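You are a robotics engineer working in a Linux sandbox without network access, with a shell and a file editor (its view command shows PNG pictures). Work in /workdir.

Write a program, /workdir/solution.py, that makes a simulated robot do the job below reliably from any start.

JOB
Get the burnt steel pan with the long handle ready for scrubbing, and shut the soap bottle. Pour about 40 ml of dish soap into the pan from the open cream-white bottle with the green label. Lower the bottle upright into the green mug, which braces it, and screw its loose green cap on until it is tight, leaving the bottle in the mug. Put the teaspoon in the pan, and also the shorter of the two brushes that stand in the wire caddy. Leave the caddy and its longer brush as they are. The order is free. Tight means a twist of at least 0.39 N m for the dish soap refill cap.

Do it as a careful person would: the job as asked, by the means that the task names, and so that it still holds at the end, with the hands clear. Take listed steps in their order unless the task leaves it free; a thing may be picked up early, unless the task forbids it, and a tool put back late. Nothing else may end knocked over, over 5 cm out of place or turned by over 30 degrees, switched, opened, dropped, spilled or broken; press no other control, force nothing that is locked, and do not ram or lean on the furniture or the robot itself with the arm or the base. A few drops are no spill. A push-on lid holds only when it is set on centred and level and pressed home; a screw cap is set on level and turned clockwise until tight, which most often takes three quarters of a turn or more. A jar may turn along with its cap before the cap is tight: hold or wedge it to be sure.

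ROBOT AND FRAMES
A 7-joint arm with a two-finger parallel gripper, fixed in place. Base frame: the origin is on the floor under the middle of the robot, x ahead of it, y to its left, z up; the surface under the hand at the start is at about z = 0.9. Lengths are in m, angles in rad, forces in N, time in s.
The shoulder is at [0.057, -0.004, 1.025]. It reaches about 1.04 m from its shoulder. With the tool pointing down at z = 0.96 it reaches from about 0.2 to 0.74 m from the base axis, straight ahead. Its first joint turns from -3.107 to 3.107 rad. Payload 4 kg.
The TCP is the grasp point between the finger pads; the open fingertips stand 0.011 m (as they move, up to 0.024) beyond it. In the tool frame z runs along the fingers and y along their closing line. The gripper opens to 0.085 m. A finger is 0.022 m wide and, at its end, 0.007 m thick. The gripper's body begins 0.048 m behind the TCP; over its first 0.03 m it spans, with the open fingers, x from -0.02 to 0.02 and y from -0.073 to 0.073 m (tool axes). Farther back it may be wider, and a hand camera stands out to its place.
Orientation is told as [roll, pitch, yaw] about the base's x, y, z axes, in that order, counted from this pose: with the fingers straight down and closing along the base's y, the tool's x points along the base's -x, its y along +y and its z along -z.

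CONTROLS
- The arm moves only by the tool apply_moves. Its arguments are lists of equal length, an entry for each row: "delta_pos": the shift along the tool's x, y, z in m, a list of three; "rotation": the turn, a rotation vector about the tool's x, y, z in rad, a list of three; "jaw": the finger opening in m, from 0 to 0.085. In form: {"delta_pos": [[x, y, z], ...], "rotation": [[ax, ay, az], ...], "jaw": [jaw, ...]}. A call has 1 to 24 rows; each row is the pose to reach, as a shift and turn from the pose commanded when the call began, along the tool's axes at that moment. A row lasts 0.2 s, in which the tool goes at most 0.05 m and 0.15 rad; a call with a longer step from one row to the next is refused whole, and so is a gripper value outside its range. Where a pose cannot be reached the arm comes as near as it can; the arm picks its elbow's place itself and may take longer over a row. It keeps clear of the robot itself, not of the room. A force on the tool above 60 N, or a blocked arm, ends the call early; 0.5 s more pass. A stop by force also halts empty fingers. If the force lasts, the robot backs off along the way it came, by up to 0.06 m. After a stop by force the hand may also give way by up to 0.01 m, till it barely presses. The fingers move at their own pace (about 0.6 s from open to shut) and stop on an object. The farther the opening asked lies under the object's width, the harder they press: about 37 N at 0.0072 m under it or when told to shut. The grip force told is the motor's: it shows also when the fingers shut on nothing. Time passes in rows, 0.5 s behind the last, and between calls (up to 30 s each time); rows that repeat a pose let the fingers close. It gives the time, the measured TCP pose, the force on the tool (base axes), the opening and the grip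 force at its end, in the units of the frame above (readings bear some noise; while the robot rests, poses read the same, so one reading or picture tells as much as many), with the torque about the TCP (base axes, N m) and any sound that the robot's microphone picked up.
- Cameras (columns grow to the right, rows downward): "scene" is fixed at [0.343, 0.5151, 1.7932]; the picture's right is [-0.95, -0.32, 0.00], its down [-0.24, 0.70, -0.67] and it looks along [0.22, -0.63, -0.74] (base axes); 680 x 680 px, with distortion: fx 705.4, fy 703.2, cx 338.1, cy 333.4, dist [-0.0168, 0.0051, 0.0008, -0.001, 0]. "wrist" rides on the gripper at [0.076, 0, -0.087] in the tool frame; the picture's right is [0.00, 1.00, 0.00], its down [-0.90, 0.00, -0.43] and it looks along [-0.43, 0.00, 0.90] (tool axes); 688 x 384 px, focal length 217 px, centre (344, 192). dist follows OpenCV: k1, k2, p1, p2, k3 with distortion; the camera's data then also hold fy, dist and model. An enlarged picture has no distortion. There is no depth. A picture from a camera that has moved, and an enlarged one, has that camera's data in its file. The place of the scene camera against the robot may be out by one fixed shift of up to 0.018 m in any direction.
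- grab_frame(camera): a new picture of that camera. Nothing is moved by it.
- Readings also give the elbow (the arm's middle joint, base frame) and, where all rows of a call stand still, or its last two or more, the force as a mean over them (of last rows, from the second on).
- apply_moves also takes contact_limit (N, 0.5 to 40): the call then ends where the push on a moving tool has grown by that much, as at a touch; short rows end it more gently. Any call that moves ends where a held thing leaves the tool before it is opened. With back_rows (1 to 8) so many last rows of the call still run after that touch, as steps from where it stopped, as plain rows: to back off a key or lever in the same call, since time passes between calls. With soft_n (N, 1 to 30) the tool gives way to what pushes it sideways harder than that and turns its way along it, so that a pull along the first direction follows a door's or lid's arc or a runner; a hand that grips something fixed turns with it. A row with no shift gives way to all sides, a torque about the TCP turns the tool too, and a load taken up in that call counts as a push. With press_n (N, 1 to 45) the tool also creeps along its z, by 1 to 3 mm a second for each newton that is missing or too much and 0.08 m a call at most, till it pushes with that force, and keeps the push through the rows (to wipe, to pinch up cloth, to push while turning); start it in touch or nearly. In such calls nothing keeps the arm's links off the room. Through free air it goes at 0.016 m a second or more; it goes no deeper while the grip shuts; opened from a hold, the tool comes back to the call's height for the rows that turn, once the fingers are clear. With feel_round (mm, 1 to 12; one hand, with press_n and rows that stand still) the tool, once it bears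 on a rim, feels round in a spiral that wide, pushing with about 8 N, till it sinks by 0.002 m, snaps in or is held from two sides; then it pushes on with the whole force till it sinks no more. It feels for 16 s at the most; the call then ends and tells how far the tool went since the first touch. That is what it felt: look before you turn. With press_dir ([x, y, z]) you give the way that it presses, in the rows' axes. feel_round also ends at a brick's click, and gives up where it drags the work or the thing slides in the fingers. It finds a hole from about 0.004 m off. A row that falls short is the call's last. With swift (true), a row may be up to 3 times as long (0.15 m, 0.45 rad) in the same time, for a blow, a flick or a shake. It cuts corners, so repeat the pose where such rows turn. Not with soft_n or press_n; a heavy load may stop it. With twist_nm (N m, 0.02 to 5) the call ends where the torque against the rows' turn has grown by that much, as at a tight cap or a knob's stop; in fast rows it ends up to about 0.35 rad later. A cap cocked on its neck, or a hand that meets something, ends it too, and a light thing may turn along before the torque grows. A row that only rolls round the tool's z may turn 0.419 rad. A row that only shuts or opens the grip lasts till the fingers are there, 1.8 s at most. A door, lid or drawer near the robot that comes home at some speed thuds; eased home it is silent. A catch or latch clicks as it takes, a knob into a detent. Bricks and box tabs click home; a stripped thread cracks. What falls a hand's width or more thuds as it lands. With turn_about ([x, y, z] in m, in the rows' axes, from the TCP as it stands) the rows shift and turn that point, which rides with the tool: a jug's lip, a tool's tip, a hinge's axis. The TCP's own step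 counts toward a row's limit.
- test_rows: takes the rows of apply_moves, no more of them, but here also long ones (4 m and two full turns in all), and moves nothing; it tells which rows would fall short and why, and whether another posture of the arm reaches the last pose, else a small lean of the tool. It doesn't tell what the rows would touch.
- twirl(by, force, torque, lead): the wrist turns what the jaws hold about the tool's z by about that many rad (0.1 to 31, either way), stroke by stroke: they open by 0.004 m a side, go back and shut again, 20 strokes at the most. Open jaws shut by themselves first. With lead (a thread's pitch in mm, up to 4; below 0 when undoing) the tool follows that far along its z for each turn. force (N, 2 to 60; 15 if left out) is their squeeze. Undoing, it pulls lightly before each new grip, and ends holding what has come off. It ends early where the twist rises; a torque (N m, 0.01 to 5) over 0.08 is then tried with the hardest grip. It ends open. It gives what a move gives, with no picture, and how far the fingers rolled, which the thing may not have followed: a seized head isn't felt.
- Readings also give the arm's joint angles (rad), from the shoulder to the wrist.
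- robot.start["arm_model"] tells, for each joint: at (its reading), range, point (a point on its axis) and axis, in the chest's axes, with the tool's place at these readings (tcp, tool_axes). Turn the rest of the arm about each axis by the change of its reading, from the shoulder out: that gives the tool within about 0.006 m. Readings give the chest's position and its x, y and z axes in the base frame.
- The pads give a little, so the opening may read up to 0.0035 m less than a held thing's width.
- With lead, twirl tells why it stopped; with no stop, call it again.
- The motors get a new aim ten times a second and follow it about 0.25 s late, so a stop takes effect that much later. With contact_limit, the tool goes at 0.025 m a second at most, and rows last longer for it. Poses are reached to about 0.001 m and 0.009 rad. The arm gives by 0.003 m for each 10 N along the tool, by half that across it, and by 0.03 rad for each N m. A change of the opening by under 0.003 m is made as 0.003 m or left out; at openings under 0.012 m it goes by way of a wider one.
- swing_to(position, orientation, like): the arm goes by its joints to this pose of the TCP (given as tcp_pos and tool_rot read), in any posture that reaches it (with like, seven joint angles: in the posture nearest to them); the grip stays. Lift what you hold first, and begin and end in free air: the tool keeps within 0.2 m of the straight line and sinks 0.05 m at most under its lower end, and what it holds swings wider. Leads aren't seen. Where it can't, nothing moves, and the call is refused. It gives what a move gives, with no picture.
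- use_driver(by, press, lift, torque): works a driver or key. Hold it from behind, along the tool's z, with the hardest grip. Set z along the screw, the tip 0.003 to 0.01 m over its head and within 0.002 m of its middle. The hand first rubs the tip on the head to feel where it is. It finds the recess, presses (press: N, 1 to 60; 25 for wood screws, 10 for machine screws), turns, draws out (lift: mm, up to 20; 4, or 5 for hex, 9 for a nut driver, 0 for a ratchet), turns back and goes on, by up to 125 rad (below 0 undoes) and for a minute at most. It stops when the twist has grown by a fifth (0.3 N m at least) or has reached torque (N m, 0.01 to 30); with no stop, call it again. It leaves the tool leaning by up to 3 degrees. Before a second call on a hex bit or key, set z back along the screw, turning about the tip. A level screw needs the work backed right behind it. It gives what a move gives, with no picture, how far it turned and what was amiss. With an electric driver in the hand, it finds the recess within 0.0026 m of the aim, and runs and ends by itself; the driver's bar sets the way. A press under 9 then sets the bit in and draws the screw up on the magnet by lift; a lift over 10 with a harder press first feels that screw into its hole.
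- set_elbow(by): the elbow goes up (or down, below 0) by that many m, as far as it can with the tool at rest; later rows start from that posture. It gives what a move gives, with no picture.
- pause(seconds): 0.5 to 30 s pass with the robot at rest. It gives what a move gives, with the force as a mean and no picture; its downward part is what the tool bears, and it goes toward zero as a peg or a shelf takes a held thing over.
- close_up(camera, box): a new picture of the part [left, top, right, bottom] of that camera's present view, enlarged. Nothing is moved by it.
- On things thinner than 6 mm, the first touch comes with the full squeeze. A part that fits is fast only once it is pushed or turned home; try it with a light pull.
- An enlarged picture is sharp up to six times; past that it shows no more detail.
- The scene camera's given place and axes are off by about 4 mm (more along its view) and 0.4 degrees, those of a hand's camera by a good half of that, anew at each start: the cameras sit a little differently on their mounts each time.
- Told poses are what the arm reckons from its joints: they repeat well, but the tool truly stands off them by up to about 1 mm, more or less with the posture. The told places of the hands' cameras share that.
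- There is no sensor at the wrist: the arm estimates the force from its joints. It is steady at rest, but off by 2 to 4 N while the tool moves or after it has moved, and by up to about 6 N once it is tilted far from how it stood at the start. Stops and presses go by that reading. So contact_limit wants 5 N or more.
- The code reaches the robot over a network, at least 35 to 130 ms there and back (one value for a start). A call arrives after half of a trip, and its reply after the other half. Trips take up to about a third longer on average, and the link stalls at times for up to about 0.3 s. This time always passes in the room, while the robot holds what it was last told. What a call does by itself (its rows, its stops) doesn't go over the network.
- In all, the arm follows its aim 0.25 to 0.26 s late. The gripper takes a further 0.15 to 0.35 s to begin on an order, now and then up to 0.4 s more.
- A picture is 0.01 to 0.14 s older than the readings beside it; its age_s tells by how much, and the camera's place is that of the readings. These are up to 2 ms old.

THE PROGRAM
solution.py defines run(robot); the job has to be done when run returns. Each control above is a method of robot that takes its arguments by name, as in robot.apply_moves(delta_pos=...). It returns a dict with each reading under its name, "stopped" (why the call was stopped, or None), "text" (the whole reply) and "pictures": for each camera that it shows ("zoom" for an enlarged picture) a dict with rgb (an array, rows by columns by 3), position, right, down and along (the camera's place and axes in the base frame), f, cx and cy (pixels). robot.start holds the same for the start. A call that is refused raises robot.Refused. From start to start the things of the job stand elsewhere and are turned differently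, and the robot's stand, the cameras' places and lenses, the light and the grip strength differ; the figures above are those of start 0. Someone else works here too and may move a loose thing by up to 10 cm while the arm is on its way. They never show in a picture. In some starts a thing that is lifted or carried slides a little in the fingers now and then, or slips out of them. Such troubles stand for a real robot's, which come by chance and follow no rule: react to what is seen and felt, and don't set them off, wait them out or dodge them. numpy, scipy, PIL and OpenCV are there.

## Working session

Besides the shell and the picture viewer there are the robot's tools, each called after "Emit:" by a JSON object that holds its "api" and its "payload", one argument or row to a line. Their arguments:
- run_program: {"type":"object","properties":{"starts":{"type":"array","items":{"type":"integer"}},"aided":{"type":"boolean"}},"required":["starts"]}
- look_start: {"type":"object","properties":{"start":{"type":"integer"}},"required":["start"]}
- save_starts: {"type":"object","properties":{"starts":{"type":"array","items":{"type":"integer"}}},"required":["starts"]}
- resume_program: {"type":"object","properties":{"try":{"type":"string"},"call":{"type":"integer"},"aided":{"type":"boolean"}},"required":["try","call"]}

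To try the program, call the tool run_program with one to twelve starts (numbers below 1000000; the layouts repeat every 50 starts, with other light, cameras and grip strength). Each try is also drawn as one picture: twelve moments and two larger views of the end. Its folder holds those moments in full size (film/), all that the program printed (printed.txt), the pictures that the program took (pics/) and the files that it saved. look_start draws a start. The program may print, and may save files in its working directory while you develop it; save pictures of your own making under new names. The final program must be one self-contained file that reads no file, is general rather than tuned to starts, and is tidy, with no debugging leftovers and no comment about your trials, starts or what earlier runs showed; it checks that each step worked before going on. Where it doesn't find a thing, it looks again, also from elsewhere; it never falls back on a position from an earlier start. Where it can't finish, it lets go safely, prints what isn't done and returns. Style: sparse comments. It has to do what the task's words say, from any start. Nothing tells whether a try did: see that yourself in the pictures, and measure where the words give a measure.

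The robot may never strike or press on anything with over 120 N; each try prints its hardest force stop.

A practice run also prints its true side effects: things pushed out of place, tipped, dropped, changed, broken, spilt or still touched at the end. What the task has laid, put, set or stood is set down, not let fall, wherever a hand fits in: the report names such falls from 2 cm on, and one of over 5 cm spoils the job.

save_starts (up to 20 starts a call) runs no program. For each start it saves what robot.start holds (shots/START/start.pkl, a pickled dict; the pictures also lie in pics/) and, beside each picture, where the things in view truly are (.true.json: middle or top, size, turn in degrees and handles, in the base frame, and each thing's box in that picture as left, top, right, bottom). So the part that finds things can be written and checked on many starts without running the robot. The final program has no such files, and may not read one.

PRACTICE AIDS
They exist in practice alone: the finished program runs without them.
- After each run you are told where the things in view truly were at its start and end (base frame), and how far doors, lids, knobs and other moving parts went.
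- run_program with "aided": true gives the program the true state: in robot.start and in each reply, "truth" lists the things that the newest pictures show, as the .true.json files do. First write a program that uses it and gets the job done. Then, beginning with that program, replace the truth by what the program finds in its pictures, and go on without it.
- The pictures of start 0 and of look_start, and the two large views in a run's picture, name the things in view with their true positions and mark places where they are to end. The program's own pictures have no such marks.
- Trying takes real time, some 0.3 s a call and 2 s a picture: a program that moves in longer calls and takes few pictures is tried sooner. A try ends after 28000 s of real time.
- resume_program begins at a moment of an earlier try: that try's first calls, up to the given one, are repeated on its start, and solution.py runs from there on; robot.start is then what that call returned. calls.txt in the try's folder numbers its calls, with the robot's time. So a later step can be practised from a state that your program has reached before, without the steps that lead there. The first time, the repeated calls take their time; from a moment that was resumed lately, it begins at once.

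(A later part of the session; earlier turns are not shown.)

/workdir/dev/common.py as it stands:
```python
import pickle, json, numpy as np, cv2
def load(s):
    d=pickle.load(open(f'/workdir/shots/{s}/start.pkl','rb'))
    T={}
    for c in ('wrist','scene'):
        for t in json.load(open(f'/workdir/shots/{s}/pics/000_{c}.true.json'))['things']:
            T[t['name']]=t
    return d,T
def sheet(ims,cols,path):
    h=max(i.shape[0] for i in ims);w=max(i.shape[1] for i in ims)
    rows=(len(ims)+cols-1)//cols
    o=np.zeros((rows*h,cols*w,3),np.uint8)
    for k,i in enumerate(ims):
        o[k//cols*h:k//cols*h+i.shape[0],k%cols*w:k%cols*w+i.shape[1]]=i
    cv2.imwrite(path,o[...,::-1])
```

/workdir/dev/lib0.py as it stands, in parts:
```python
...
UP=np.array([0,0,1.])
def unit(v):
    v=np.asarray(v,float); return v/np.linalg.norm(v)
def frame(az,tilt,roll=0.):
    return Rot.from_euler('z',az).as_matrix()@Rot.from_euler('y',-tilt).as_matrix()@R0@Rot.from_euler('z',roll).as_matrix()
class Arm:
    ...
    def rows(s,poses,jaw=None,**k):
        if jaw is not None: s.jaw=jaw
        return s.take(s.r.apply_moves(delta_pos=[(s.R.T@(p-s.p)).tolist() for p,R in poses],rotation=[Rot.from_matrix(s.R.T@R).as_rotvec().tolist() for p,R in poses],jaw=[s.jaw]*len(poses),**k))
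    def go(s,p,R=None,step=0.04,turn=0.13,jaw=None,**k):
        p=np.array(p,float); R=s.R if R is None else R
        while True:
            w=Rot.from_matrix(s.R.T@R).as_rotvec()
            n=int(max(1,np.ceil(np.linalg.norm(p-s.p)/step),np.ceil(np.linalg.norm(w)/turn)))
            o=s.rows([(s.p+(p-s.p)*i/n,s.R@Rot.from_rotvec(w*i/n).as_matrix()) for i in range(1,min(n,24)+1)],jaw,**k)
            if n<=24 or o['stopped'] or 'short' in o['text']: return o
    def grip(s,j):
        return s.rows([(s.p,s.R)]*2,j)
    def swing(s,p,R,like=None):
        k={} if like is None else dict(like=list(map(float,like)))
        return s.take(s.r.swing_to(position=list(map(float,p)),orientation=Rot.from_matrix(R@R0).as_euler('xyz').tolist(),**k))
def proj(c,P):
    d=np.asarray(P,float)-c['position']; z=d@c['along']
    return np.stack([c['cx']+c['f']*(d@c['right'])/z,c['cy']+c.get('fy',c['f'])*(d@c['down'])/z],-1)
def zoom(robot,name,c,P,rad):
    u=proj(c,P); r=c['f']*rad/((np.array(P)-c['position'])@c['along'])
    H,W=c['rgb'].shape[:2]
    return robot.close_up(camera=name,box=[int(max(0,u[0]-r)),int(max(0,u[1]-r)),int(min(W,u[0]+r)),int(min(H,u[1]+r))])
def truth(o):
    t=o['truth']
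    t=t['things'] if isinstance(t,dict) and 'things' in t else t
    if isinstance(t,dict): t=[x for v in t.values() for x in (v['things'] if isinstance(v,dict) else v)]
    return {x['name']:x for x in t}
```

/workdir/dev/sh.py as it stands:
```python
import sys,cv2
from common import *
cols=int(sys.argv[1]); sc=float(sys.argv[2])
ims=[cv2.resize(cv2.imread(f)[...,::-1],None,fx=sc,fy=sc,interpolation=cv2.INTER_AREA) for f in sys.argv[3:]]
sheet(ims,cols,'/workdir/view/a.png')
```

View /workdir/view/a.png

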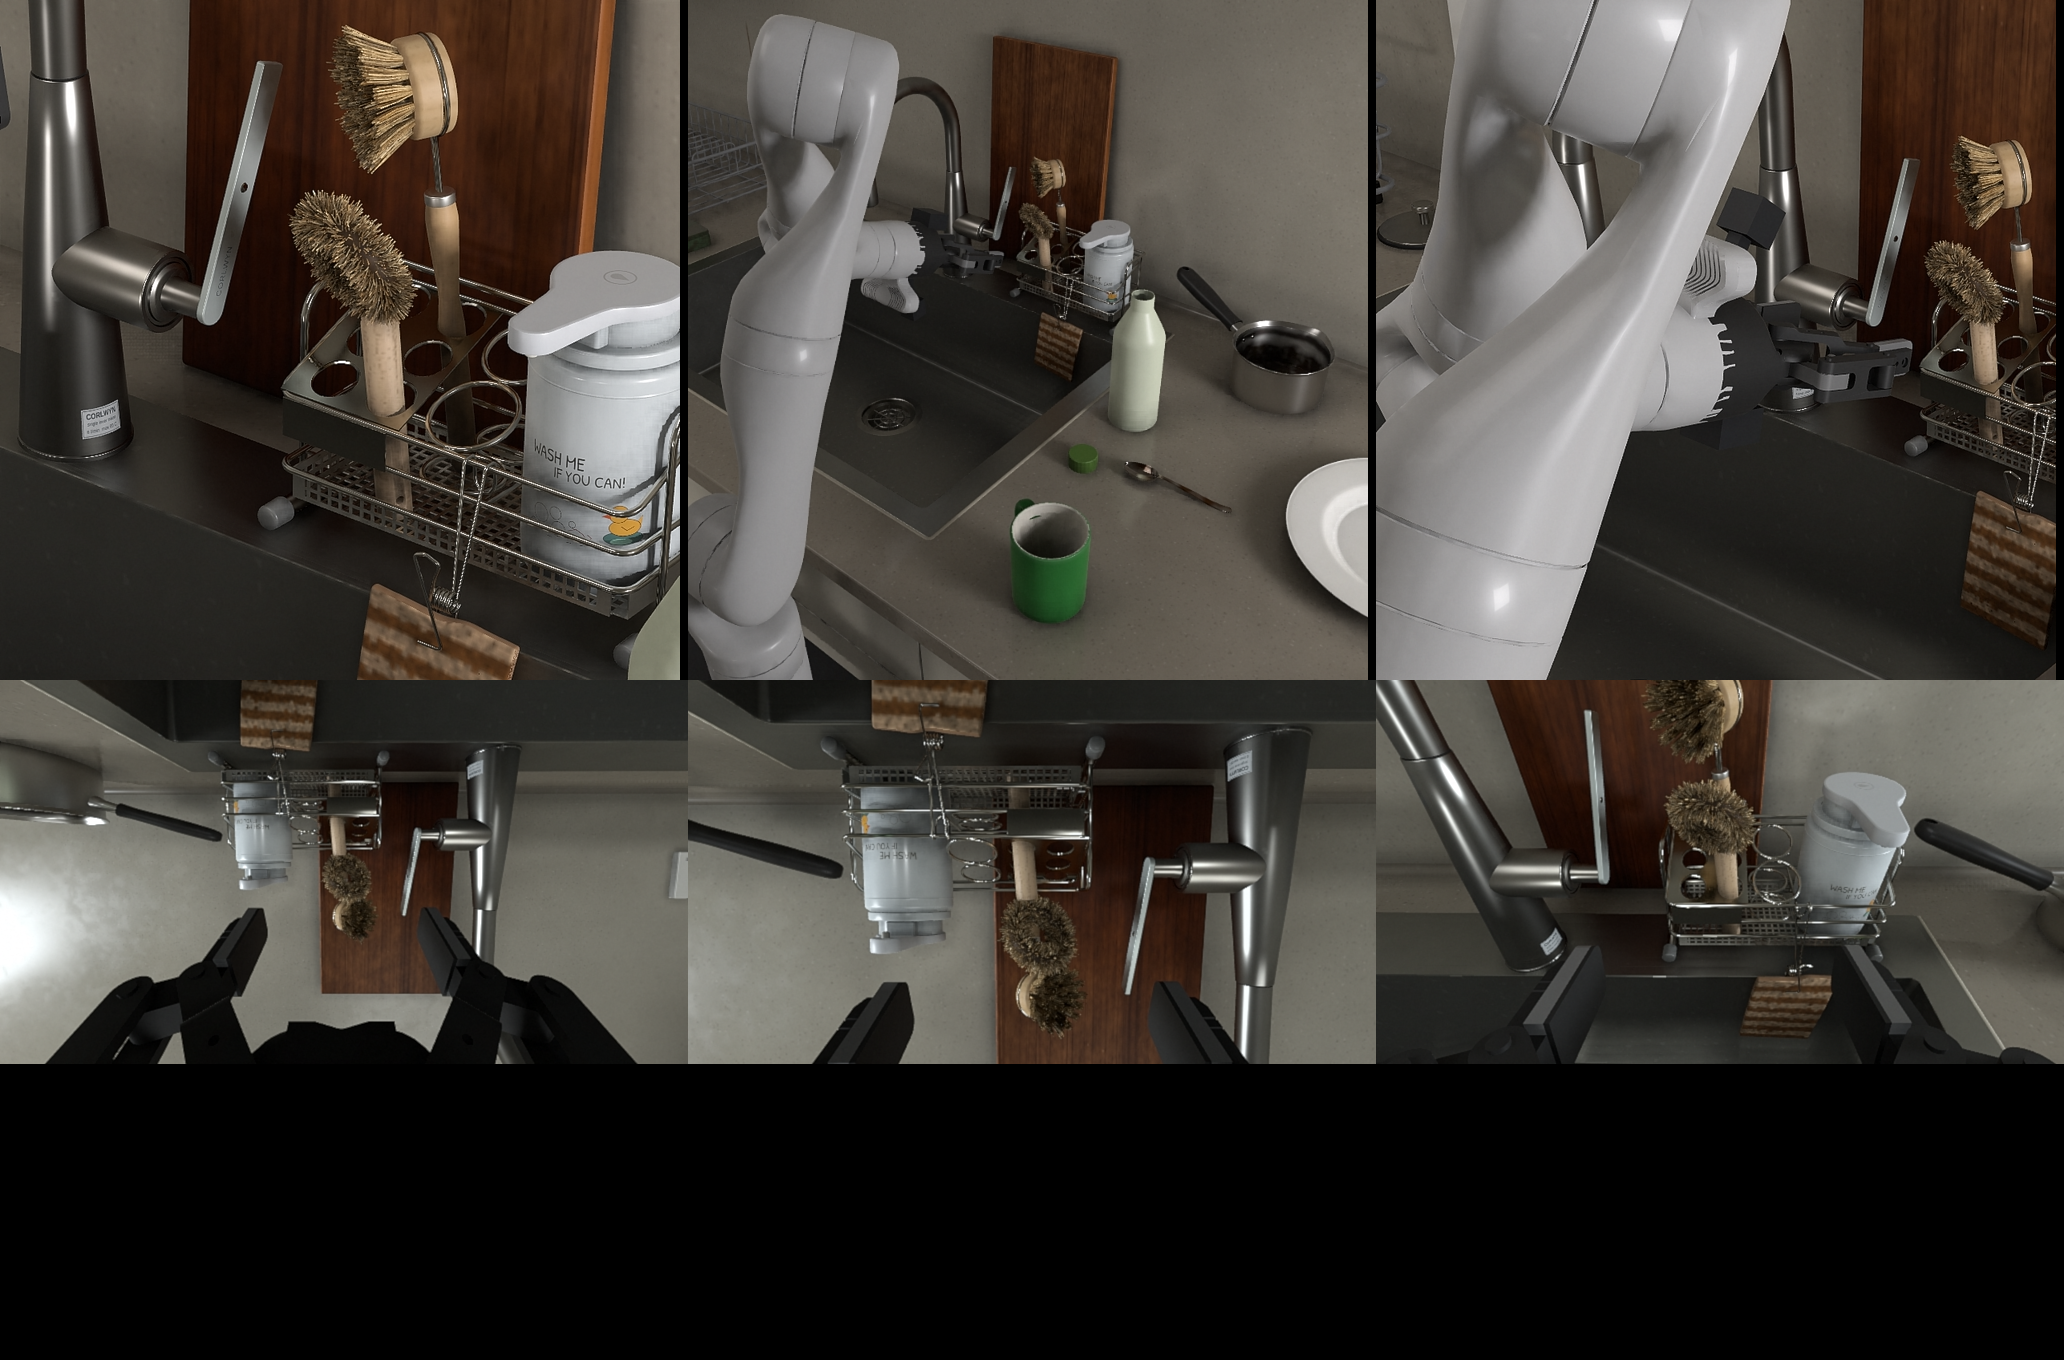

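```bash
cd /workdir && cat > dev/e2.py <<'E'
def run(robot):
    a=Arm(robot)
    T=truth(robot.start); sc=robot.start['pictures']['scene']
    g=lambda n:np.array(T[n]['centre'])
    B=g('dish soap refill bottle');P=g('burnt milk pan');M=g('used mug');S=g('used teaspoon');C=g('dish soap refill cap')
    y=np.radians(T['burnt milk pan']['yaw']);P=P-0.075*np.array([np.cos(y),np.sin(y),0])
    zoom(robot,'scene',sc,B,0.11);zoom(robot,'scene',sc,P,0.13);zoom(robot,'scene',sc,(S+C)/2,0.11)
    def look(X,az,el,dist,rad):
        R=frame(az,el-0.445)
        al=R@np.array([-0.43,0,0.903])
        o=a.go(X-al*dist-R@np.array([0.076,0,-0.087]),R); print(o['tcp_pos'],o['joint angles'])
        w=robot.grab_frame(camera='wrist')['pictures']['wrist']
        zoom(robot,'wrist',w,X,rad)
    a.swing([0.4,-0.1,1.25],frame(0,0),[-0.3,0.2,0,1.1,0,1.8,-2.6]);print(a.q)
    look(M+[0,0,0.04],-0.5,0.1,0.25,0.07)
    look(B+[0,0,0.095],-0.2,0.0,0.16,0.04)
    look(S,-0.4,0.1,0.33,0.09)
    look(P,-0.3,0.5,0.32,0.1)
    p=np.array([0.6,-0.3,1.2]);R=frame(-0.4,1.05)
    a.go(p,R)
    for i in range(5):
        a.go(p+[0.02*i,0,0.03],frame(-0.4,1.05,0.3*i))
        a.go(p-[0,0,0.04],R);a.go(p,R)
        o=robot.pause(seconds=2.0);print(o['mean force'],o['torque'],o['joint angles'])
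    for i in range(8):
        a.go(p,frame(-0.4,1.05,0.05*i+0.05))
        o=robot.pause(seconds=2.0);print('roll',o['mean force'],o['torque'],o['joint angles'])
    for i in range(6):
        o=robot.pause(seconds=5.0);print(o['mean force'],o['torque'])
E
cat dev/lib0.py dev/e2.py > solution.py
```

```text
(no output)
```

Emit:
{"api": "run_program", "payload": {
  "starts": [4],
  "aided": true
}}

```text
start 4: the program ran to its end; ended at 124 s after 59 calls; force stops 0; side effects: none; picture: runs/005_start4/film.png
truly, at the start (base frame, m): dish soap refill bottle middle [0.599, -0.099, 0.995], turned 135.0 degrees; burnt milk pan middle [0.813, -0.154, 0.949], turned 70.0 degrees; used mug middle [0.294, -0.175, 0.947], turned 62.0 degrees; used teaspoon middle [0.508, -0.217, 0.907], turned 96.0 degrees; coconut fibre pot brush middle [0.763, 0.185, 1.004], turned 130.0 degrees; tap spout middle [0.673, 0.368, 1.193], turned to 0.0 degrees (shut 0.0, open 55.0); dish soap refill cap middle [0.48, -0.1, 0.909], turned -90.0 degrees; wooden dish brush middle [0.81, 0.19, 1.03], turned 146.0 degrees; soap pump middle [0.791, 0.076, 1.051], slid to -0.0 (shut 0.0, open 0.011); clip jaw middle [0.723, 0.116, 0.924], turned to -0.0 degrees (shut -20.0, open 24.0); tap lever middle [0.782, 0.28, 1.033], turned to 0.0 degrees (shut 0.0, open 18.0); pump collar middle [0.798, 0.076, 0.985], turned -91.0 degrees; wire hanging clip middle [0.747, 0.117, 0.935], turned -90.0 degrees; tap heat hub middle [0.77, 0.305, 0.997], turned to -0.0 degrees (shut 0.0, open 70.0); soap dispenser middle [0.798, 0.076, 0.98], turned -91.0 degrees
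truly, at the end (base frame, m): dish soap refill bottle middle [0.599, -0.099, 0.995], turned 135.0 degrees; burnt milk pan middle [0.813, -0.154, 0.949], turned 70.0 degrees; used mug middle [0.294, -0.175, 0.947], turned 62.0 degrees; used teaspoon middle [0.508, -0.217, 0.907], turned 96.0 degrees; coconut fibre pot brush middle [0.763, 0.185, 1.004], turned 130.0 degrees; greasy dinner plate middle [0.575, -0.47, 0.912], turned -90.0 degrees; dish soap refill cap middle [0.48, -0.1, 0.909], turned -90.0 degrees; used teacup middle [0.8, -0.565, 0.931], turned -60.0 degrees; soap pump middle [0.791, 0.076, 1.051], slid to -0.0 (shut 0.0, open 0.011)
truly, parts that move: tap spout turns from 0 (shut) to 55 (open) degrees: 0 at the start, 0 to 0 on the way, 0 at the end; soap pump slides from 0 (shut) to 11 (open) mm: -0 at the start, -0 to -0 on the way, -0 at the end; clip jaw turns from -20 (shut) to 24 (open) degrees: -0 at the start, -0 to -0 on the way, -0 at the end; tap lever turns from 0 (shut) to 18 (open) degrees: 0 at the start, 0 to 0 on the way, 0 at the end; tap heat hub turns from 0 (shut) to 70 (open) degrees: -0 at the start, -0 to -0 on the way, -0 at the end; cutlery unit drawer slides from 0 (shut) to 565 (open) mm: 0 at the start, 0 to 0 on the way, 0 at the end
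[-0.108  0.15   0.234  1.037 -0.035  1.962 -2.813]
[0.3089, -0.1833, 1.1269] [-0.302, 0.244, 0.41, 1.391, -0.028, 1.869, -2.934]
[0.4416, -0.1502, 1.132] [-0.269, 0.529, 0.222, 0.948, -0.079, 2.054, -3.06]
[0.4483, -0.158, 1.1307] [-0.283, 0.545, 0.223, 0.92, -0.084, 2.054, -3.047]
[0.4855, -0.1637, 1.1311] [-0.276, 0.6, 0.229, 0.803, -0.106, 2.049, -3.056]
[1.37, -0.05, -0.97] [-0.1, -0.05, -0.23] [-0.646, 0.124, -0.052, 1.733, -0.62, 0.298, -2.443]
[-0.27, -0.22, -2.74] [-0.18, -0.34, -0.06] [-0.775, 0.127, -0.211, 1.73, -0.482, 0.279, -2.567]
[-1.78, -0.28, -0.4] [-0.11, -0.23, 0.04] [-0.316, 0.115, 0.314, 1.749, -0.75, 0.316, -2.335]
[-0.23, -0.29, -0.68] [-0.08, -0.09, -0.03] [0.459, 0.234, 1.304, 1.763, -1.182, 0.534, -2.0]
[-0.88, -1.54, -0.38] [-0.12, -0.02, 0.06] [0.522, 0.581, 1.778, 1.763, -1.538, 0.997, -1.888]
roll [2.05, -0.51, -0.48] [-0.18, 0.08, -0.1] [0.525, 0.579, 1.777, 1.768, -1.543, 0.99, -1.927]
roll [0.13, 0.79, -0.57] [-0.3, -0.03, -0.08] [0.532, 0.585, 1.784, 1.761, -1.531, 0.988, -1.995]
roll [1.03, 0.51, -0.6] [-0.25, 0.0, -0.04] [0.527, 0.574, 1.773, 1.77, -1.546, 0.986, -2.023]
roll [-0.23, 0.21, 0.55] [-0.13, 0.02, 0.04] [0.531, 0.576, 1.775, 1.773, -1.548, 0.981, -2.068]
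roll [1.16, 0.23, 0.7] [-0.14, 0.18, -0.09] [0.524, 0.574, 1.77, 1.761, -1.531, 0.988, -2.138]
roll [0.17, 0.14, 0.21] [-0.07, 0.01, -0.07] [0.529, 0.574, 1.773, 1.763, -1.531, 0.984, -2.183]
roll [0.63, -0.4, -0.75] [-0.06, -0.1, -0.07] [0.529, 0.569, 1.768, 1.772, -1.546, 0.977, -2.218]
roll [1.77, -0.94, -0.83] [-0.01, 0.04, -0.09] [0.529, 0.569, 1.768, 1.768, -1.538, 0.977, -2.272]
[1.79, -0.9, -0.8] [0.0, 0.03, -0.09]
[1.77, -0.92, -0.77] [0.01, 0.05, -0.11]
[1.75, -0.9, -0.79] [0.0, 0.04, -0.11]
[1.75, -0.88, -0.79] [-0.02, 0.04, -0.11]
[1.73, -0.91, -0.82] [-0.01, 0.02, -0.12]
[1.72, -0.93, -0.81] [-0.01, 0.04, -0.09]
```

```bash
cd /workdir; cd $(ls -d runs/*|tail -1)/pics; ls *.png; python3 /workdir/dev/sh.py 3 0.9 $(ls *zoom.png | head -3); cp /workdir/view/a.png /workdir/view/b.png;python3 /workdir/dev/sh.py 2 1 $(ls *zoom.png | tail -4)
```

```text
000_scene.png
000_wrist.png
001_zoom.png
002_zoom.png
003_zoom.png
007_wrist.png
008_zoom.png
010_wrist.png
011_zoom.png
013_wrist.png
014_zoom.png
017_wrist.png
018_zoom.png
```

View /workdir/view/b.png

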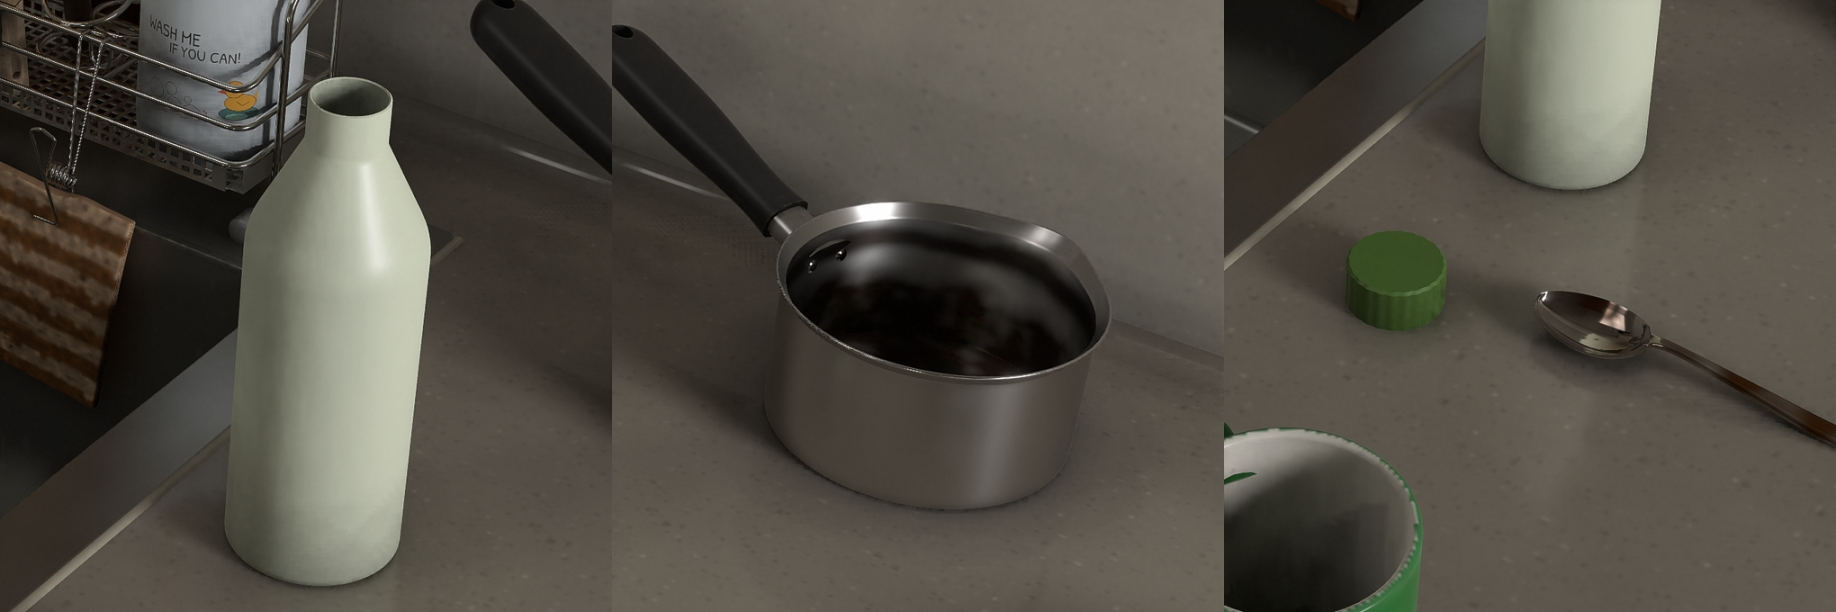

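View /workdir/view/a.png

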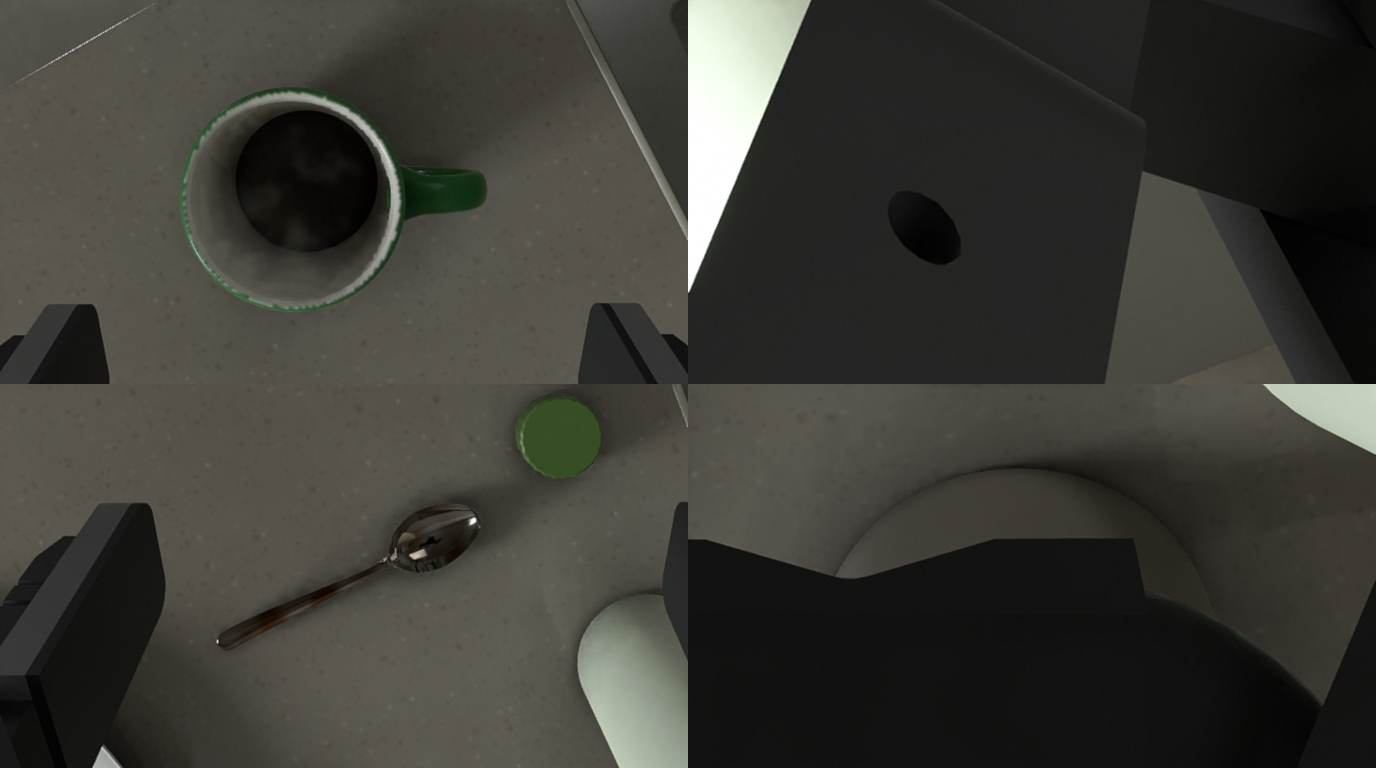

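```bash
cd /workdir/dev && cat >> common.py <<'E'
def pic(path):
    c={k:(np.array(v) if isinstance(v,list) else v) for k,v in json.load(open(path+'.json')).items()}
    c['rgb']=cv2.imread(path+'.png')[...,::-1].copy(); return c
E
cat > t3.py <<'E'
from common import *
from lib0 import *
from scipy.optimize import minimize
from scipy.ndimage import map_coordinates
c=pic('../runs/005_start4/pics/001_zoom')
im=c['rgb'].astype(float)
g=cv2.GaussianBlur(im,(0,0),1.0)
def circ(x,y,z,r,n=90):
    a=np.arange(n)*2*np.pi/n;return np.stack([x+r*np.cos(a),y+r*np.sin(a),z+0*a],1)
def hit(c,u,v,z):
    d=c['along']+c['right']*(u-c['cx'])/c['f']+c['down']*(v-c['cy'])/c['f'];return c['position']+d*(z-c['position'][2])/d[2]
m=((g[...,1]>g[...,0]+1.5)&(g[...,1]>70)|(g[...,1]>190)).astype(np.uint8)
m=cv2.morphologyEx(m,cv2.MORPH_OPEN,np.ones((9,9)))
n,l=cv2.connectedComponents(m);m=(l==l[400,370]).astype(np.uint8)
top=hit(c,351/0.9,97/0.9,1.09);print(top)
for z in np.arange(0.9,1.095,0.005):
    best=0
    for r in np.arange(0.005,0.04,0.0002):
        u=proj(c,circ(top[0],top[1],z,r)).round().astype(int).clip(0,679)
        if m[u[:,1],u[:,0]].mean()>0.97: best=r
    print('%.3f:%.4f'%(z-0.9,best),end=' ')
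print('neck',np.linalg.norm(hit(c,309/.9,95/.9,1.09)-hit(c,393/.9,99/.9,1.09))/2)
c=pic('../runs/005_start4/pics/002_zoom')
for z in (0.965,0.97,0.975):
    P=np.array([hit(c,(u-612)/.9,v/.9,z) for u,v in [(777,268),(800,317),(880,364),(980,382),(1060,370),(1111,315),(900,201),(810,222),(1000,212),(1075,245)]])
    Q=P[:8];A=np.c_[2*Q[:,:2],np.ones(8)];s=np.linalg.lstsq(A,(Q[:,:2]**2).sum(1),rcond=None)[0];print(z,s[:2],np.linalg.norm(P[:,:2]-s[:2],axis=1).round(4))
P=np.array([hit(c,(u-612)/.9,v/.9,0.903) for u,v in [(765,405),(800,460),(870,497),(950,509),(1020,499),(1068,460)]])
Q=P;A=np.c_[2*Q[:,:2],np.ones(6)];s=np.linalg.lstsq(A,(Q[:,:2]**2).sum(1),rcond=None)[0];print(s[:2],np.linalg.norm(P[:,:2]-s[:2],axis=1).round(4))
c=pic('../runs/005_start4/pics/008_zoom')
for z,pts in ((0.994,[(180,200),(290,87),(290,312),(406,190)]),(0.994,[(188,200),(290,100),(290,302),(391,190)]),(0.908,[(236,180),(378,180),(306,110),(306,252)])):
    P=np.array([hit(c,u,v,z) for u,v in pts]);Q=P;A=np.c_[2*Q[:,:2],np.ones(4)];s=np.linalg.lstsq(A,(Q[:,:2]**2).sum(1),rcond=None)[0];print(s[:2],np.linalg.norm(P[:,:2]-s[:2],axis=1).round(4))
for n in ('dish soap refill bottle','burnt milk pan','used mug','used teaspoon','coconut fibre pot brush'):
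    print(n,{tuple(load(s)[1][n]['size']) for s in range(50)})
E
python3 t3.py
cd /workdir; cat > dev/e3.py <<'E'
def run(robot):
    a=Arm(robot)
    T=truth(robot.start); sc=robot.start['pictures']['scene']
    g=lambda n:np.array(T[n]['centre'])
    B=g('dish soap refill bottle');P=g('burnt milk pan')
    y=np.radians(T['burnt milk pan']['yaw']);P=P-0.075*np.array([np.cos(y),np.sin(y),0])
    def look(X,az,el,dist,rad):
        R=frame(az,el+0.445,np.pi)
        al=R@np.array([-0.43,0,0.903])
        o=a.go(X-al*dist-R@np.array([0.076,0,-0.087]),R); print(o['tcp_pos'],o['joint angles'])
        w=robot.grab_frame(camera='wrist')['pictures']['wrist']
        zoom(robot,'wrist',w,X,rad)
    a.swing([0.45,-0.1,1.25],frame(-0.2,0.4,np.pi),[-0.3,0.2,0,1.1,0,1.4,0]);print(a.q)
    look(P,-0.3,0.3,0.3,0.085)
    look(B+[0,0,0.095],-0.2,0.0,0.16,0.02)
    look(B+[0,0,0.095],-0.2,0.3,0.16,0.02)
    G=np.array([B[0],B[1],1.018]);R=frame(-0.2,0.9,np.pi);h=unit(R[:,2]*[1,1,0])
    a.go(G-0.09*h+[0,0,0.1],R);a.go(G-0.07*h+[0,0,0.02],R)
    robot.grab_frame(camera='wrist')
    a.go(G,R,step=0.015);o=a.grip(0.0);print(o['text'])
    a.go(G+[0,0,0.06],R,step=0.015)
    w=robot.grab_frame(camera='wrist')['pictures']['wrist']
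    zoom(robot,'wrist',w,a.p+[0,0,0.072],0.017)
    zoom(robot,'scene',sc,a.p,0.17)
E
cat dev/lib0.py dev/e3.py > solution.py
```

```text
[ 0.59121179 -0.11349003  1.09      ]
0.000:0.0116 0.005:0.0118 0.010:0.0122 0.015:0.0126 0.020:0.0132 0.025:0.0144 0.030:0.0134 0.035:0.0136 0.040:0.0138 0.045:0.0150 0.050:0.0148 0.055:0.0134 0.060:0.0146 0.065:0.0154 0.070:0.0156 0.075:0.0146 0.080:0.0152 0.085:0.0158 0.090:0.0158 0.095:0.0158 0.100:0.0154 0.105:0.0160 0.110:0.0154 0.115:0.0156 0.120:0.0158 0.125:0.0170 0.130:0.0160 0.135:0.0152 0.140:0.0148 0.145:0.0130 0.150:0.0124 0.155:0.0108 0.160:0.0088 0.165:0.0082 0.170:0.0070 0.175:0.0068 0.180:0.0050 0.185:0.0000 0.190:0.0000 neck 0.014183985009594233
0.965 [ 0.78285047 -0.23273517] [0.0681 0.0688 0.07   0.0702 0.0691 0.0679 0.0708 0.0687 0.0741 0.0744]
0.97 [ 0.77494337 -0.23524458] [0.0675 0.0682 0.0694 0.0696 0.0685 0.0674 0.0702 0.0682 0.0735 0.0738]
0.975 [ 0.76703627 -0.237754  ] [0.067  0.0677 0.0689 0.069  0.068  0.0668 0.0696 0.0676 0.0729 0.0732]
[ 0.77371703 -0.23529148] [0.0636 0.0635 0.0643 0.0633 0.0634 0.0639]
[ 0.28712987 -0.19239748] [0.0402 0.0402 0.0402 0.0402]
[ 0.2868939  -0.19364992] [0.0361 0.0361 0.0361 0.0361]
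[ 0.28721896 -0.1925742 ] [0.0341 0.0341 0.0342 0.0342]
dish soap refill bottle {(0.066, 0.066, 0.19)}
burnt milk pan {(0.288, 0.145, 0.098)}
used mug {(0.116, 0.078, 0.095)}
used teaspoon {(0.14, 0.029, 0.014)}
coconut fibre pot brush {(0.06, 0.063, 0.164)}
```

Emit:
{"api": "run_program", "payload": {
  "starts": [4],
  "aided": true
}}

```text
start 4: the program ran to its end; ended at 24 s after 19 calls; force stops 0; side effects: refill is still touched; picture: runs/006_start4/film.png
truly, at the start (base frame, m): dish soap refill bottle middle [0.599, -0.099, 0.995], turned 135.0 degrees; burnt milk pan middle [0.813, -0.154, 0.949], turned 70.0 degrees; used mug middle [0.294, -0.175, 0.947], turned 62.0 degrees; used teaspoon middle [0.508, -0.217, 0.907], turned 96.0 degrees; coconut fibre pot brush middle [0.763, 0.185, 1.004], turned 130.0 degrees; tap spout middle [0.673, 0.368, 1.193], turned to 0.0 degrees (shut 0.0, open 55.0); dish soap refill cap middle [0.48, -0.1, 0.909], turned -90.0 degrees; wooden dish brush middle [0.81, 0.19, 1.03], turned 146.0 degrees; soap pump middle [0.791, 0.076, 1.051], slid to -0.0 (shut 0.0, open 0.011); clip jaw middle [0.723, 0.116, 0.924], turned to -0.0 degrees (shut -20.0, open 24.0); tap lever middle [0.782, 0.28, 1.033], turned to 0.0 degrees (shut 0.0, open 18.0); pump collar middle [0.798, 0.076, 0.985], turned -91.0 degrees; wire hanging clip middle [0.747, 0.117, 0.935], turned -90.0 degrees; tap heat hub middle [0.77, 0.305, 0.997], turned to -0.0 degrees (shut 0.0, open 70.0); soap dispenser middle [0.798, 0.076, 0.98], turned -91.0 degrees
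truly, at the end (base frame, m): dish soap refill bottle middle [0.599, -0.099, 1.056], turned 135.0 degrees; burnt milk pan middle [0.813, -0.154, 0.949], turned 70.0 degrees; used mug middle [0.294, -0.175, 0.947], turned 62.0 degrees; used teaspoon middle [0.508, -0.217, 0.907], turned 96.0 degrees; coconut fibre pot brush middle [0.763, 0.185, 1.004], turned 130.0 degrees; dish soap refill cap middle [0.48, -0.1, 0.909], turned -90.0 degrees; soap pump middle [0.791, 0.076, 1.051], slid to -0.0 (shut 0.0, open 0.011); pump collar middle [0.798, 0.076, 0.985], turned -91.0 degrees; soap dispenser middle [0.798, 0.076, 0.98], turned -91.0 degrees; clip jaw middle [0.723, 0.116, 0.924], turned to -0.0 degrees (shut -20.0, open 24.0); wire hanging clip middle [0.747, 0.117, 0.935], turned -90.0 degrees; striped knitted scrubber middle [0.729, 0.12, 0.86], its own corners [[0.726, 0.163, 0.813], [0.727, 0.087, 0.805], [0.735, 0.076, 0.906], [0.728, 0.151, 0.915]], 15% lying open; wire sink caddy middle [0.805, 0.133, 0.958], turned -90.0 degrees; wooden dish brush middle [0.81, 0.19, 1.03], turned 146.0 degrees; greasy dinner plate middle [0.575, -0.47, 0.912], turned -90.0 degrees; cutlery unit drawer middle [0.448, -0.38, 0.777], slid to 0.0 (shut 0.0, open 0.565)
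truly, parts that move: tap spout turns from 0 (shut) to 55 (open) degrees: 0 at the start, 0 to 0 on the way, 0 at the end; soap pump slides from 0 (shut) to 11 (open) mm: -0 at the start, -0 to -0 on the way, -0 at the end; clip jaw turns from -20 (shut) to 24 (open) degrees: -0 at the start, -0 to -0 on the way, -0 at the end; tap lever turns from 0 (shut) to 18 (open) degrees: 0 at the start, 0 to 0 on the way, 0 at the end; tap heat hub turns from 0 (shut) to 70 (open) degrees: -0 at the start, -0 to -0 on the way, -0 at the end; cutlery unit drawer slides from 0 (shut) to 565 (open) mm: 0 at the start, 0 to 0 on the way, 0 at the end
[-0.284 -0.044 -0.002  1.323 -0.038  1.464  0.08 ]
[0.7051, -0.1998, 1.1209] [-0.309, 0.384, -0.01, 1.401, 0.014, 0.607, -0.009]
[0.5688, -0.0927, 1.1384] [-0.22, 0.166, -0.056, 1.477, 0.03, 1.049, -0.045]
[0.5548, -0.0909, 1.1272] [-0.237, -0.014, -0.058, 1.873, 0.016, 0.546, -0.026]
t: 21.4
tcp_pos: [0.5993, -0.0991, 1.0175]
tool_rot: [0.005, 0.902, 2.946]
force: [0.3, -1.6, -1.4]
mean force: [0.14, -1.33, -1.05]
torque: [-0.01, -0.14, 0.01]
gripper_width: 0.0653
finger_force: 30.6
joint angles: [-0.583, 0.25, -0.492, 2.154, -0.817, -0.208, 0.841]
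elbow: [0.141, -0.0609, 1.4329]
joints allow a turn about the tool's z of: [4.712, -4.538]
chest position: [0.0001, 0.0001, 1.0248]
chest axes: [[1.0, 0.0, 0.0], [0.0, 1.0, 0.0], [0.0, 0.0, 1.0]]
```

```bash
cd /workdir; cd $(ls -d runs/*|tail -1)/pics; tail -1 ../calls.txt; python3 /workdir/dev/sh.py 3 0.9 $(ls *zoom.png | head -4) $(ls *wrist.png | tail -2)
```

```text
19 24.0 s close_up
```

View /workdir/view/a.png

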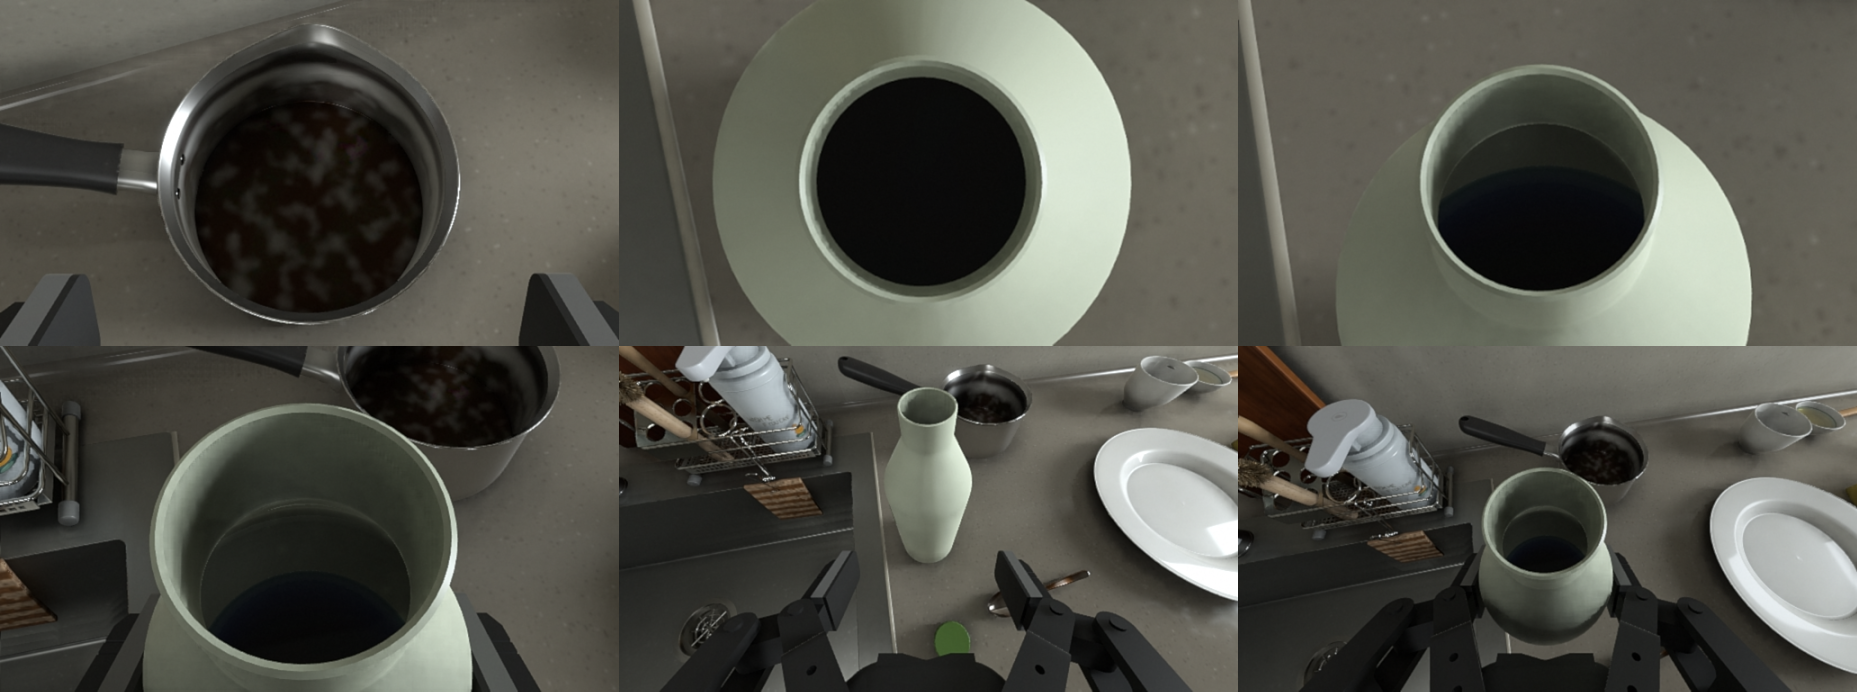

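```bash
cd /workdir; cat > dev/e4.py <<'E'
def run(robot):
    a=Arm(robot); a.jaw=0.0
    az=0.1;R=frame(az,0.9,np.pi);h=unit(R[:,2]*[1,1,0]);left=np.cross(UP,h)
    P=np.array([0.788,-0.222,1.045])-0.015*left
    lip=R.T@(np.array([0,0,0.072])+0.0145*left)
    def pose(th):
        Q=Rot.from_rotvec(-h*np.radians(th)).as_matrix()@R
        return P+[0,0,max(0,60-th)*0.0022]-Q@lip,Q
    a.go(a.p+[0,0,0.04]);a.go(*pose(0),step=0.02)
    robot.pause(seconds=1)
    w=robot.grab_frame(camera='wrist')['pictures']['wrist']
    zoom(robot,'wrist',w,a.p+[0,0,0.072],0.017)
    last=0
    for th in (30,45,55,60,63,66,69,72,75):
        o=a.rows([pose(t) for t in np.linspace(last,th,int((th-last)/3)+2)[1:]]);last=th
        robot.grab_frame(camera='wrist')
        F=[robot.pause(seconds=0.5) for i in range(6)]
        print(th,np.degrees(np.arccos((a.R@R.T)[2,2])).round(2),o['t'],F[-1]['t'],[f['mean force'][2] for f in F],o['joint angles'])
    sc=robot.grab_frame(camera='scene')['pictures']['scene']
    zoom(robot,'scene',sc,P,0.15)
    o=a.rows([pose(t) for t in np.linspace(last,0,20)[1:]])
    robot.pause(seconds=1)
    w=robot.grab_frame(camera='wrist')['pictures']['wrist']
    zoom(robot,'wrist',w,a.p+[0,0,0.072],0.017)
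E
cat dev/lib0.py dev/e4.py > solution.py
```

```text
(no output)
```

Emit:
{"api": "resume_program", "payload": {
  "try": "006_start4",
  "call": 19,
  "aided": true
}}

```text
start 4: the program crashed; ended at 57 s after 30 calls; force stops 1, the hardest at 63 N; side effects: milk pan tipped; milk pan was pushed out of place; refill is still touched; milk pan is still touched; picture: runs/007_start4/film.png
truly, at the start (base frame, m): dish soap refill bottle middle [0.599, -0.099, 0.995], turned 135.0 degrees; burnt milk pan middle [0.813, -0.154, 0.949], turned 70.0 degrees; used mug middle [0.294, -0.175, 0.947], turned 62.0 degrees; used teaspoon middle [0.508, -0.217, 0.907], turned 96.0 degrees; coconut fibre pot brush middle [0.763, 0.185, 1.004], turned 130.0 degrees; tap spout middle [0.673, 0.368, 1.193], turned to 0.0 degrees (shut 0.0, open 55.0); dish soap refill cap middle [0.48, -0.1, 0.909], turned -90.0 degrees; wooden dish brush middle [0.81, 0.19, 1.03], turned 146.0 degrees; soap pump middle [0.791, 0.076, 1.051], slid to -0.0 (shut 0.0, open 0.011); clip jaw middle [0.723, 0.116, 0.924], turned to -0.0 degrees (shut -20.0, open 24.0); tap lever middle [0.782, 0.28, 1.033], turned to 0.0 degrees (shut 0.0, open 18.0); pump collar middle [0.798, 0.076, 0.985], turned -91.0 degrees; wire hanging clip middle [0.747, 0.117, 0.935], turned -90.0 degrees; tap heat hub middle [0.77, 0.305, 0.997], turned to -0.0 degrees (shut 0.0, open 70.0); soap dispenser middle [0.798, 0.076, 0.98], turned -91.0 degrees
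truly, at the end (base frame, m): dish soap refill bottle middle [0.799, -0.318, 1.055], turned 159.0 degrees; burnt milk pan middle [0.83, -0.236, 1.024], turned 60.0 degrees; used mug middle [0.294, -0.175, 0.947], turned 62.0 degrees; used teaspoon middle [0.508, -0.217, 0.907], turned 96.0 degrees; coconut fibre pot brush middle [0.763, 0.185, 1.004], turned 130.0 degrees; used teacup middle [0.8, -0.565, 0.931], turned -60.0 degrees; greasy dinner plate middle [0.575, -0.47, 0.912], turned -90.0 degrees; soap dispenser middle [0.798, 0.076, 0.98], turned -91.0 degrees; dish soap refill cap middle [0.48, -0.1, 0.909], turned -90.0 degrees; wire hanging clip middle [0.747, 0.117, 0.935], turned -90.0 degrees
truly, parts that move: tap spout turns from 0 (shut) to 55 (open) degrees: 0 at the start, 0 to 0 on the way, 0 at the end; soap pump slides from 0 (shut) to 11 (open) mm: -0 at the start, -0 to -0 on the way, -0 at the end; clip jaw turns from -20 (shut) to 24 (open) degrees: -0 at the start, -0 to -0 on the way, -0 at the end; tap lever turns from 0 (shut) to 18 (open) degrees: 0 at the start, 0 to 0 on the way, 0 at the end; tap heat hub turns from 0 (shut) to 70 (open) degrees: -0 at the start, -0 to -0 on the way, -0 at the end; cutlery unit drawer slides from 0 (shut) to 565 (open) mm: 0 at the start, 0 to 0 on the way, 0 at the end
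30 30.15 33.5 40.4 [4.3, 4.34, 4.37, 4.38, 4.36, 4.36] [-0.035, 0.691, 0.677, 1.424, -1.529, 0.469, 1.951]
45 42.8 42.2 49.1 [30.44, 30.4, 30.68, 31.59, 31.28, 30.53] [0.052, 0.703, 0.731, 1.52, -1.997, 0.363, 2.529]
STOP stopped in row 3: the force on the tool passed its limit at 63 N (the readings are from after the stop); the commanded pose is now the measured one
55 43.1 50.2 57.1 [3.25, 3.48, 3.58, 3.57, 3.63, 3.6] [0.108, 0.752, 0.866, 1.532, -2.11, 0.433, 2.538]
Traceback (most recent call last):
  File "solution.py", line 58, in run
    o=a.rows([pose(t) for t in np.linspace(last,th,int((th-last)/3)+2)[1:]]);last=th
  File "solution.py", line 19, in rows
    return s.take(s.r.apply_moves(delta_pos=[(s.R.T@(p-s.p)).tolist() for p,R in poses],rotation=[Rot.from_matrix(s.R.T@R).as_rotvec().tolist() for p,R in poses],jaw=[s.jaw]*len(poses),**k))
                  ~~~~~~~~~~~~~~~^^^^^^^^^^^^^^^^^^^^^^^^^^^^^^^^^^^^^^^^^^^^^^^^^^^^^^^^^^^^^^^^^^^^^^^^^^^^^^^^^^^^^^^^^^^^^^^^^^^^^^^^^^^^^^^^^^^^^^^^^^^^^^^^^^^^^^^^^^^^^^^^^^^^^^^^^^^^
Refused: row 1 steps farther than a row can; nothing moved
```

```bash
cd /workdir; cd $(ls -d runs/*|tail -1)/pics; python3 /workdir/dev/sh.py 4 0.7 $(ls *wrist.png | tail -10) $(ls *zoom.png | tail -3 | head -1)  $(ls *zoom.png | tail -1)
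```

```text
(no output)
```

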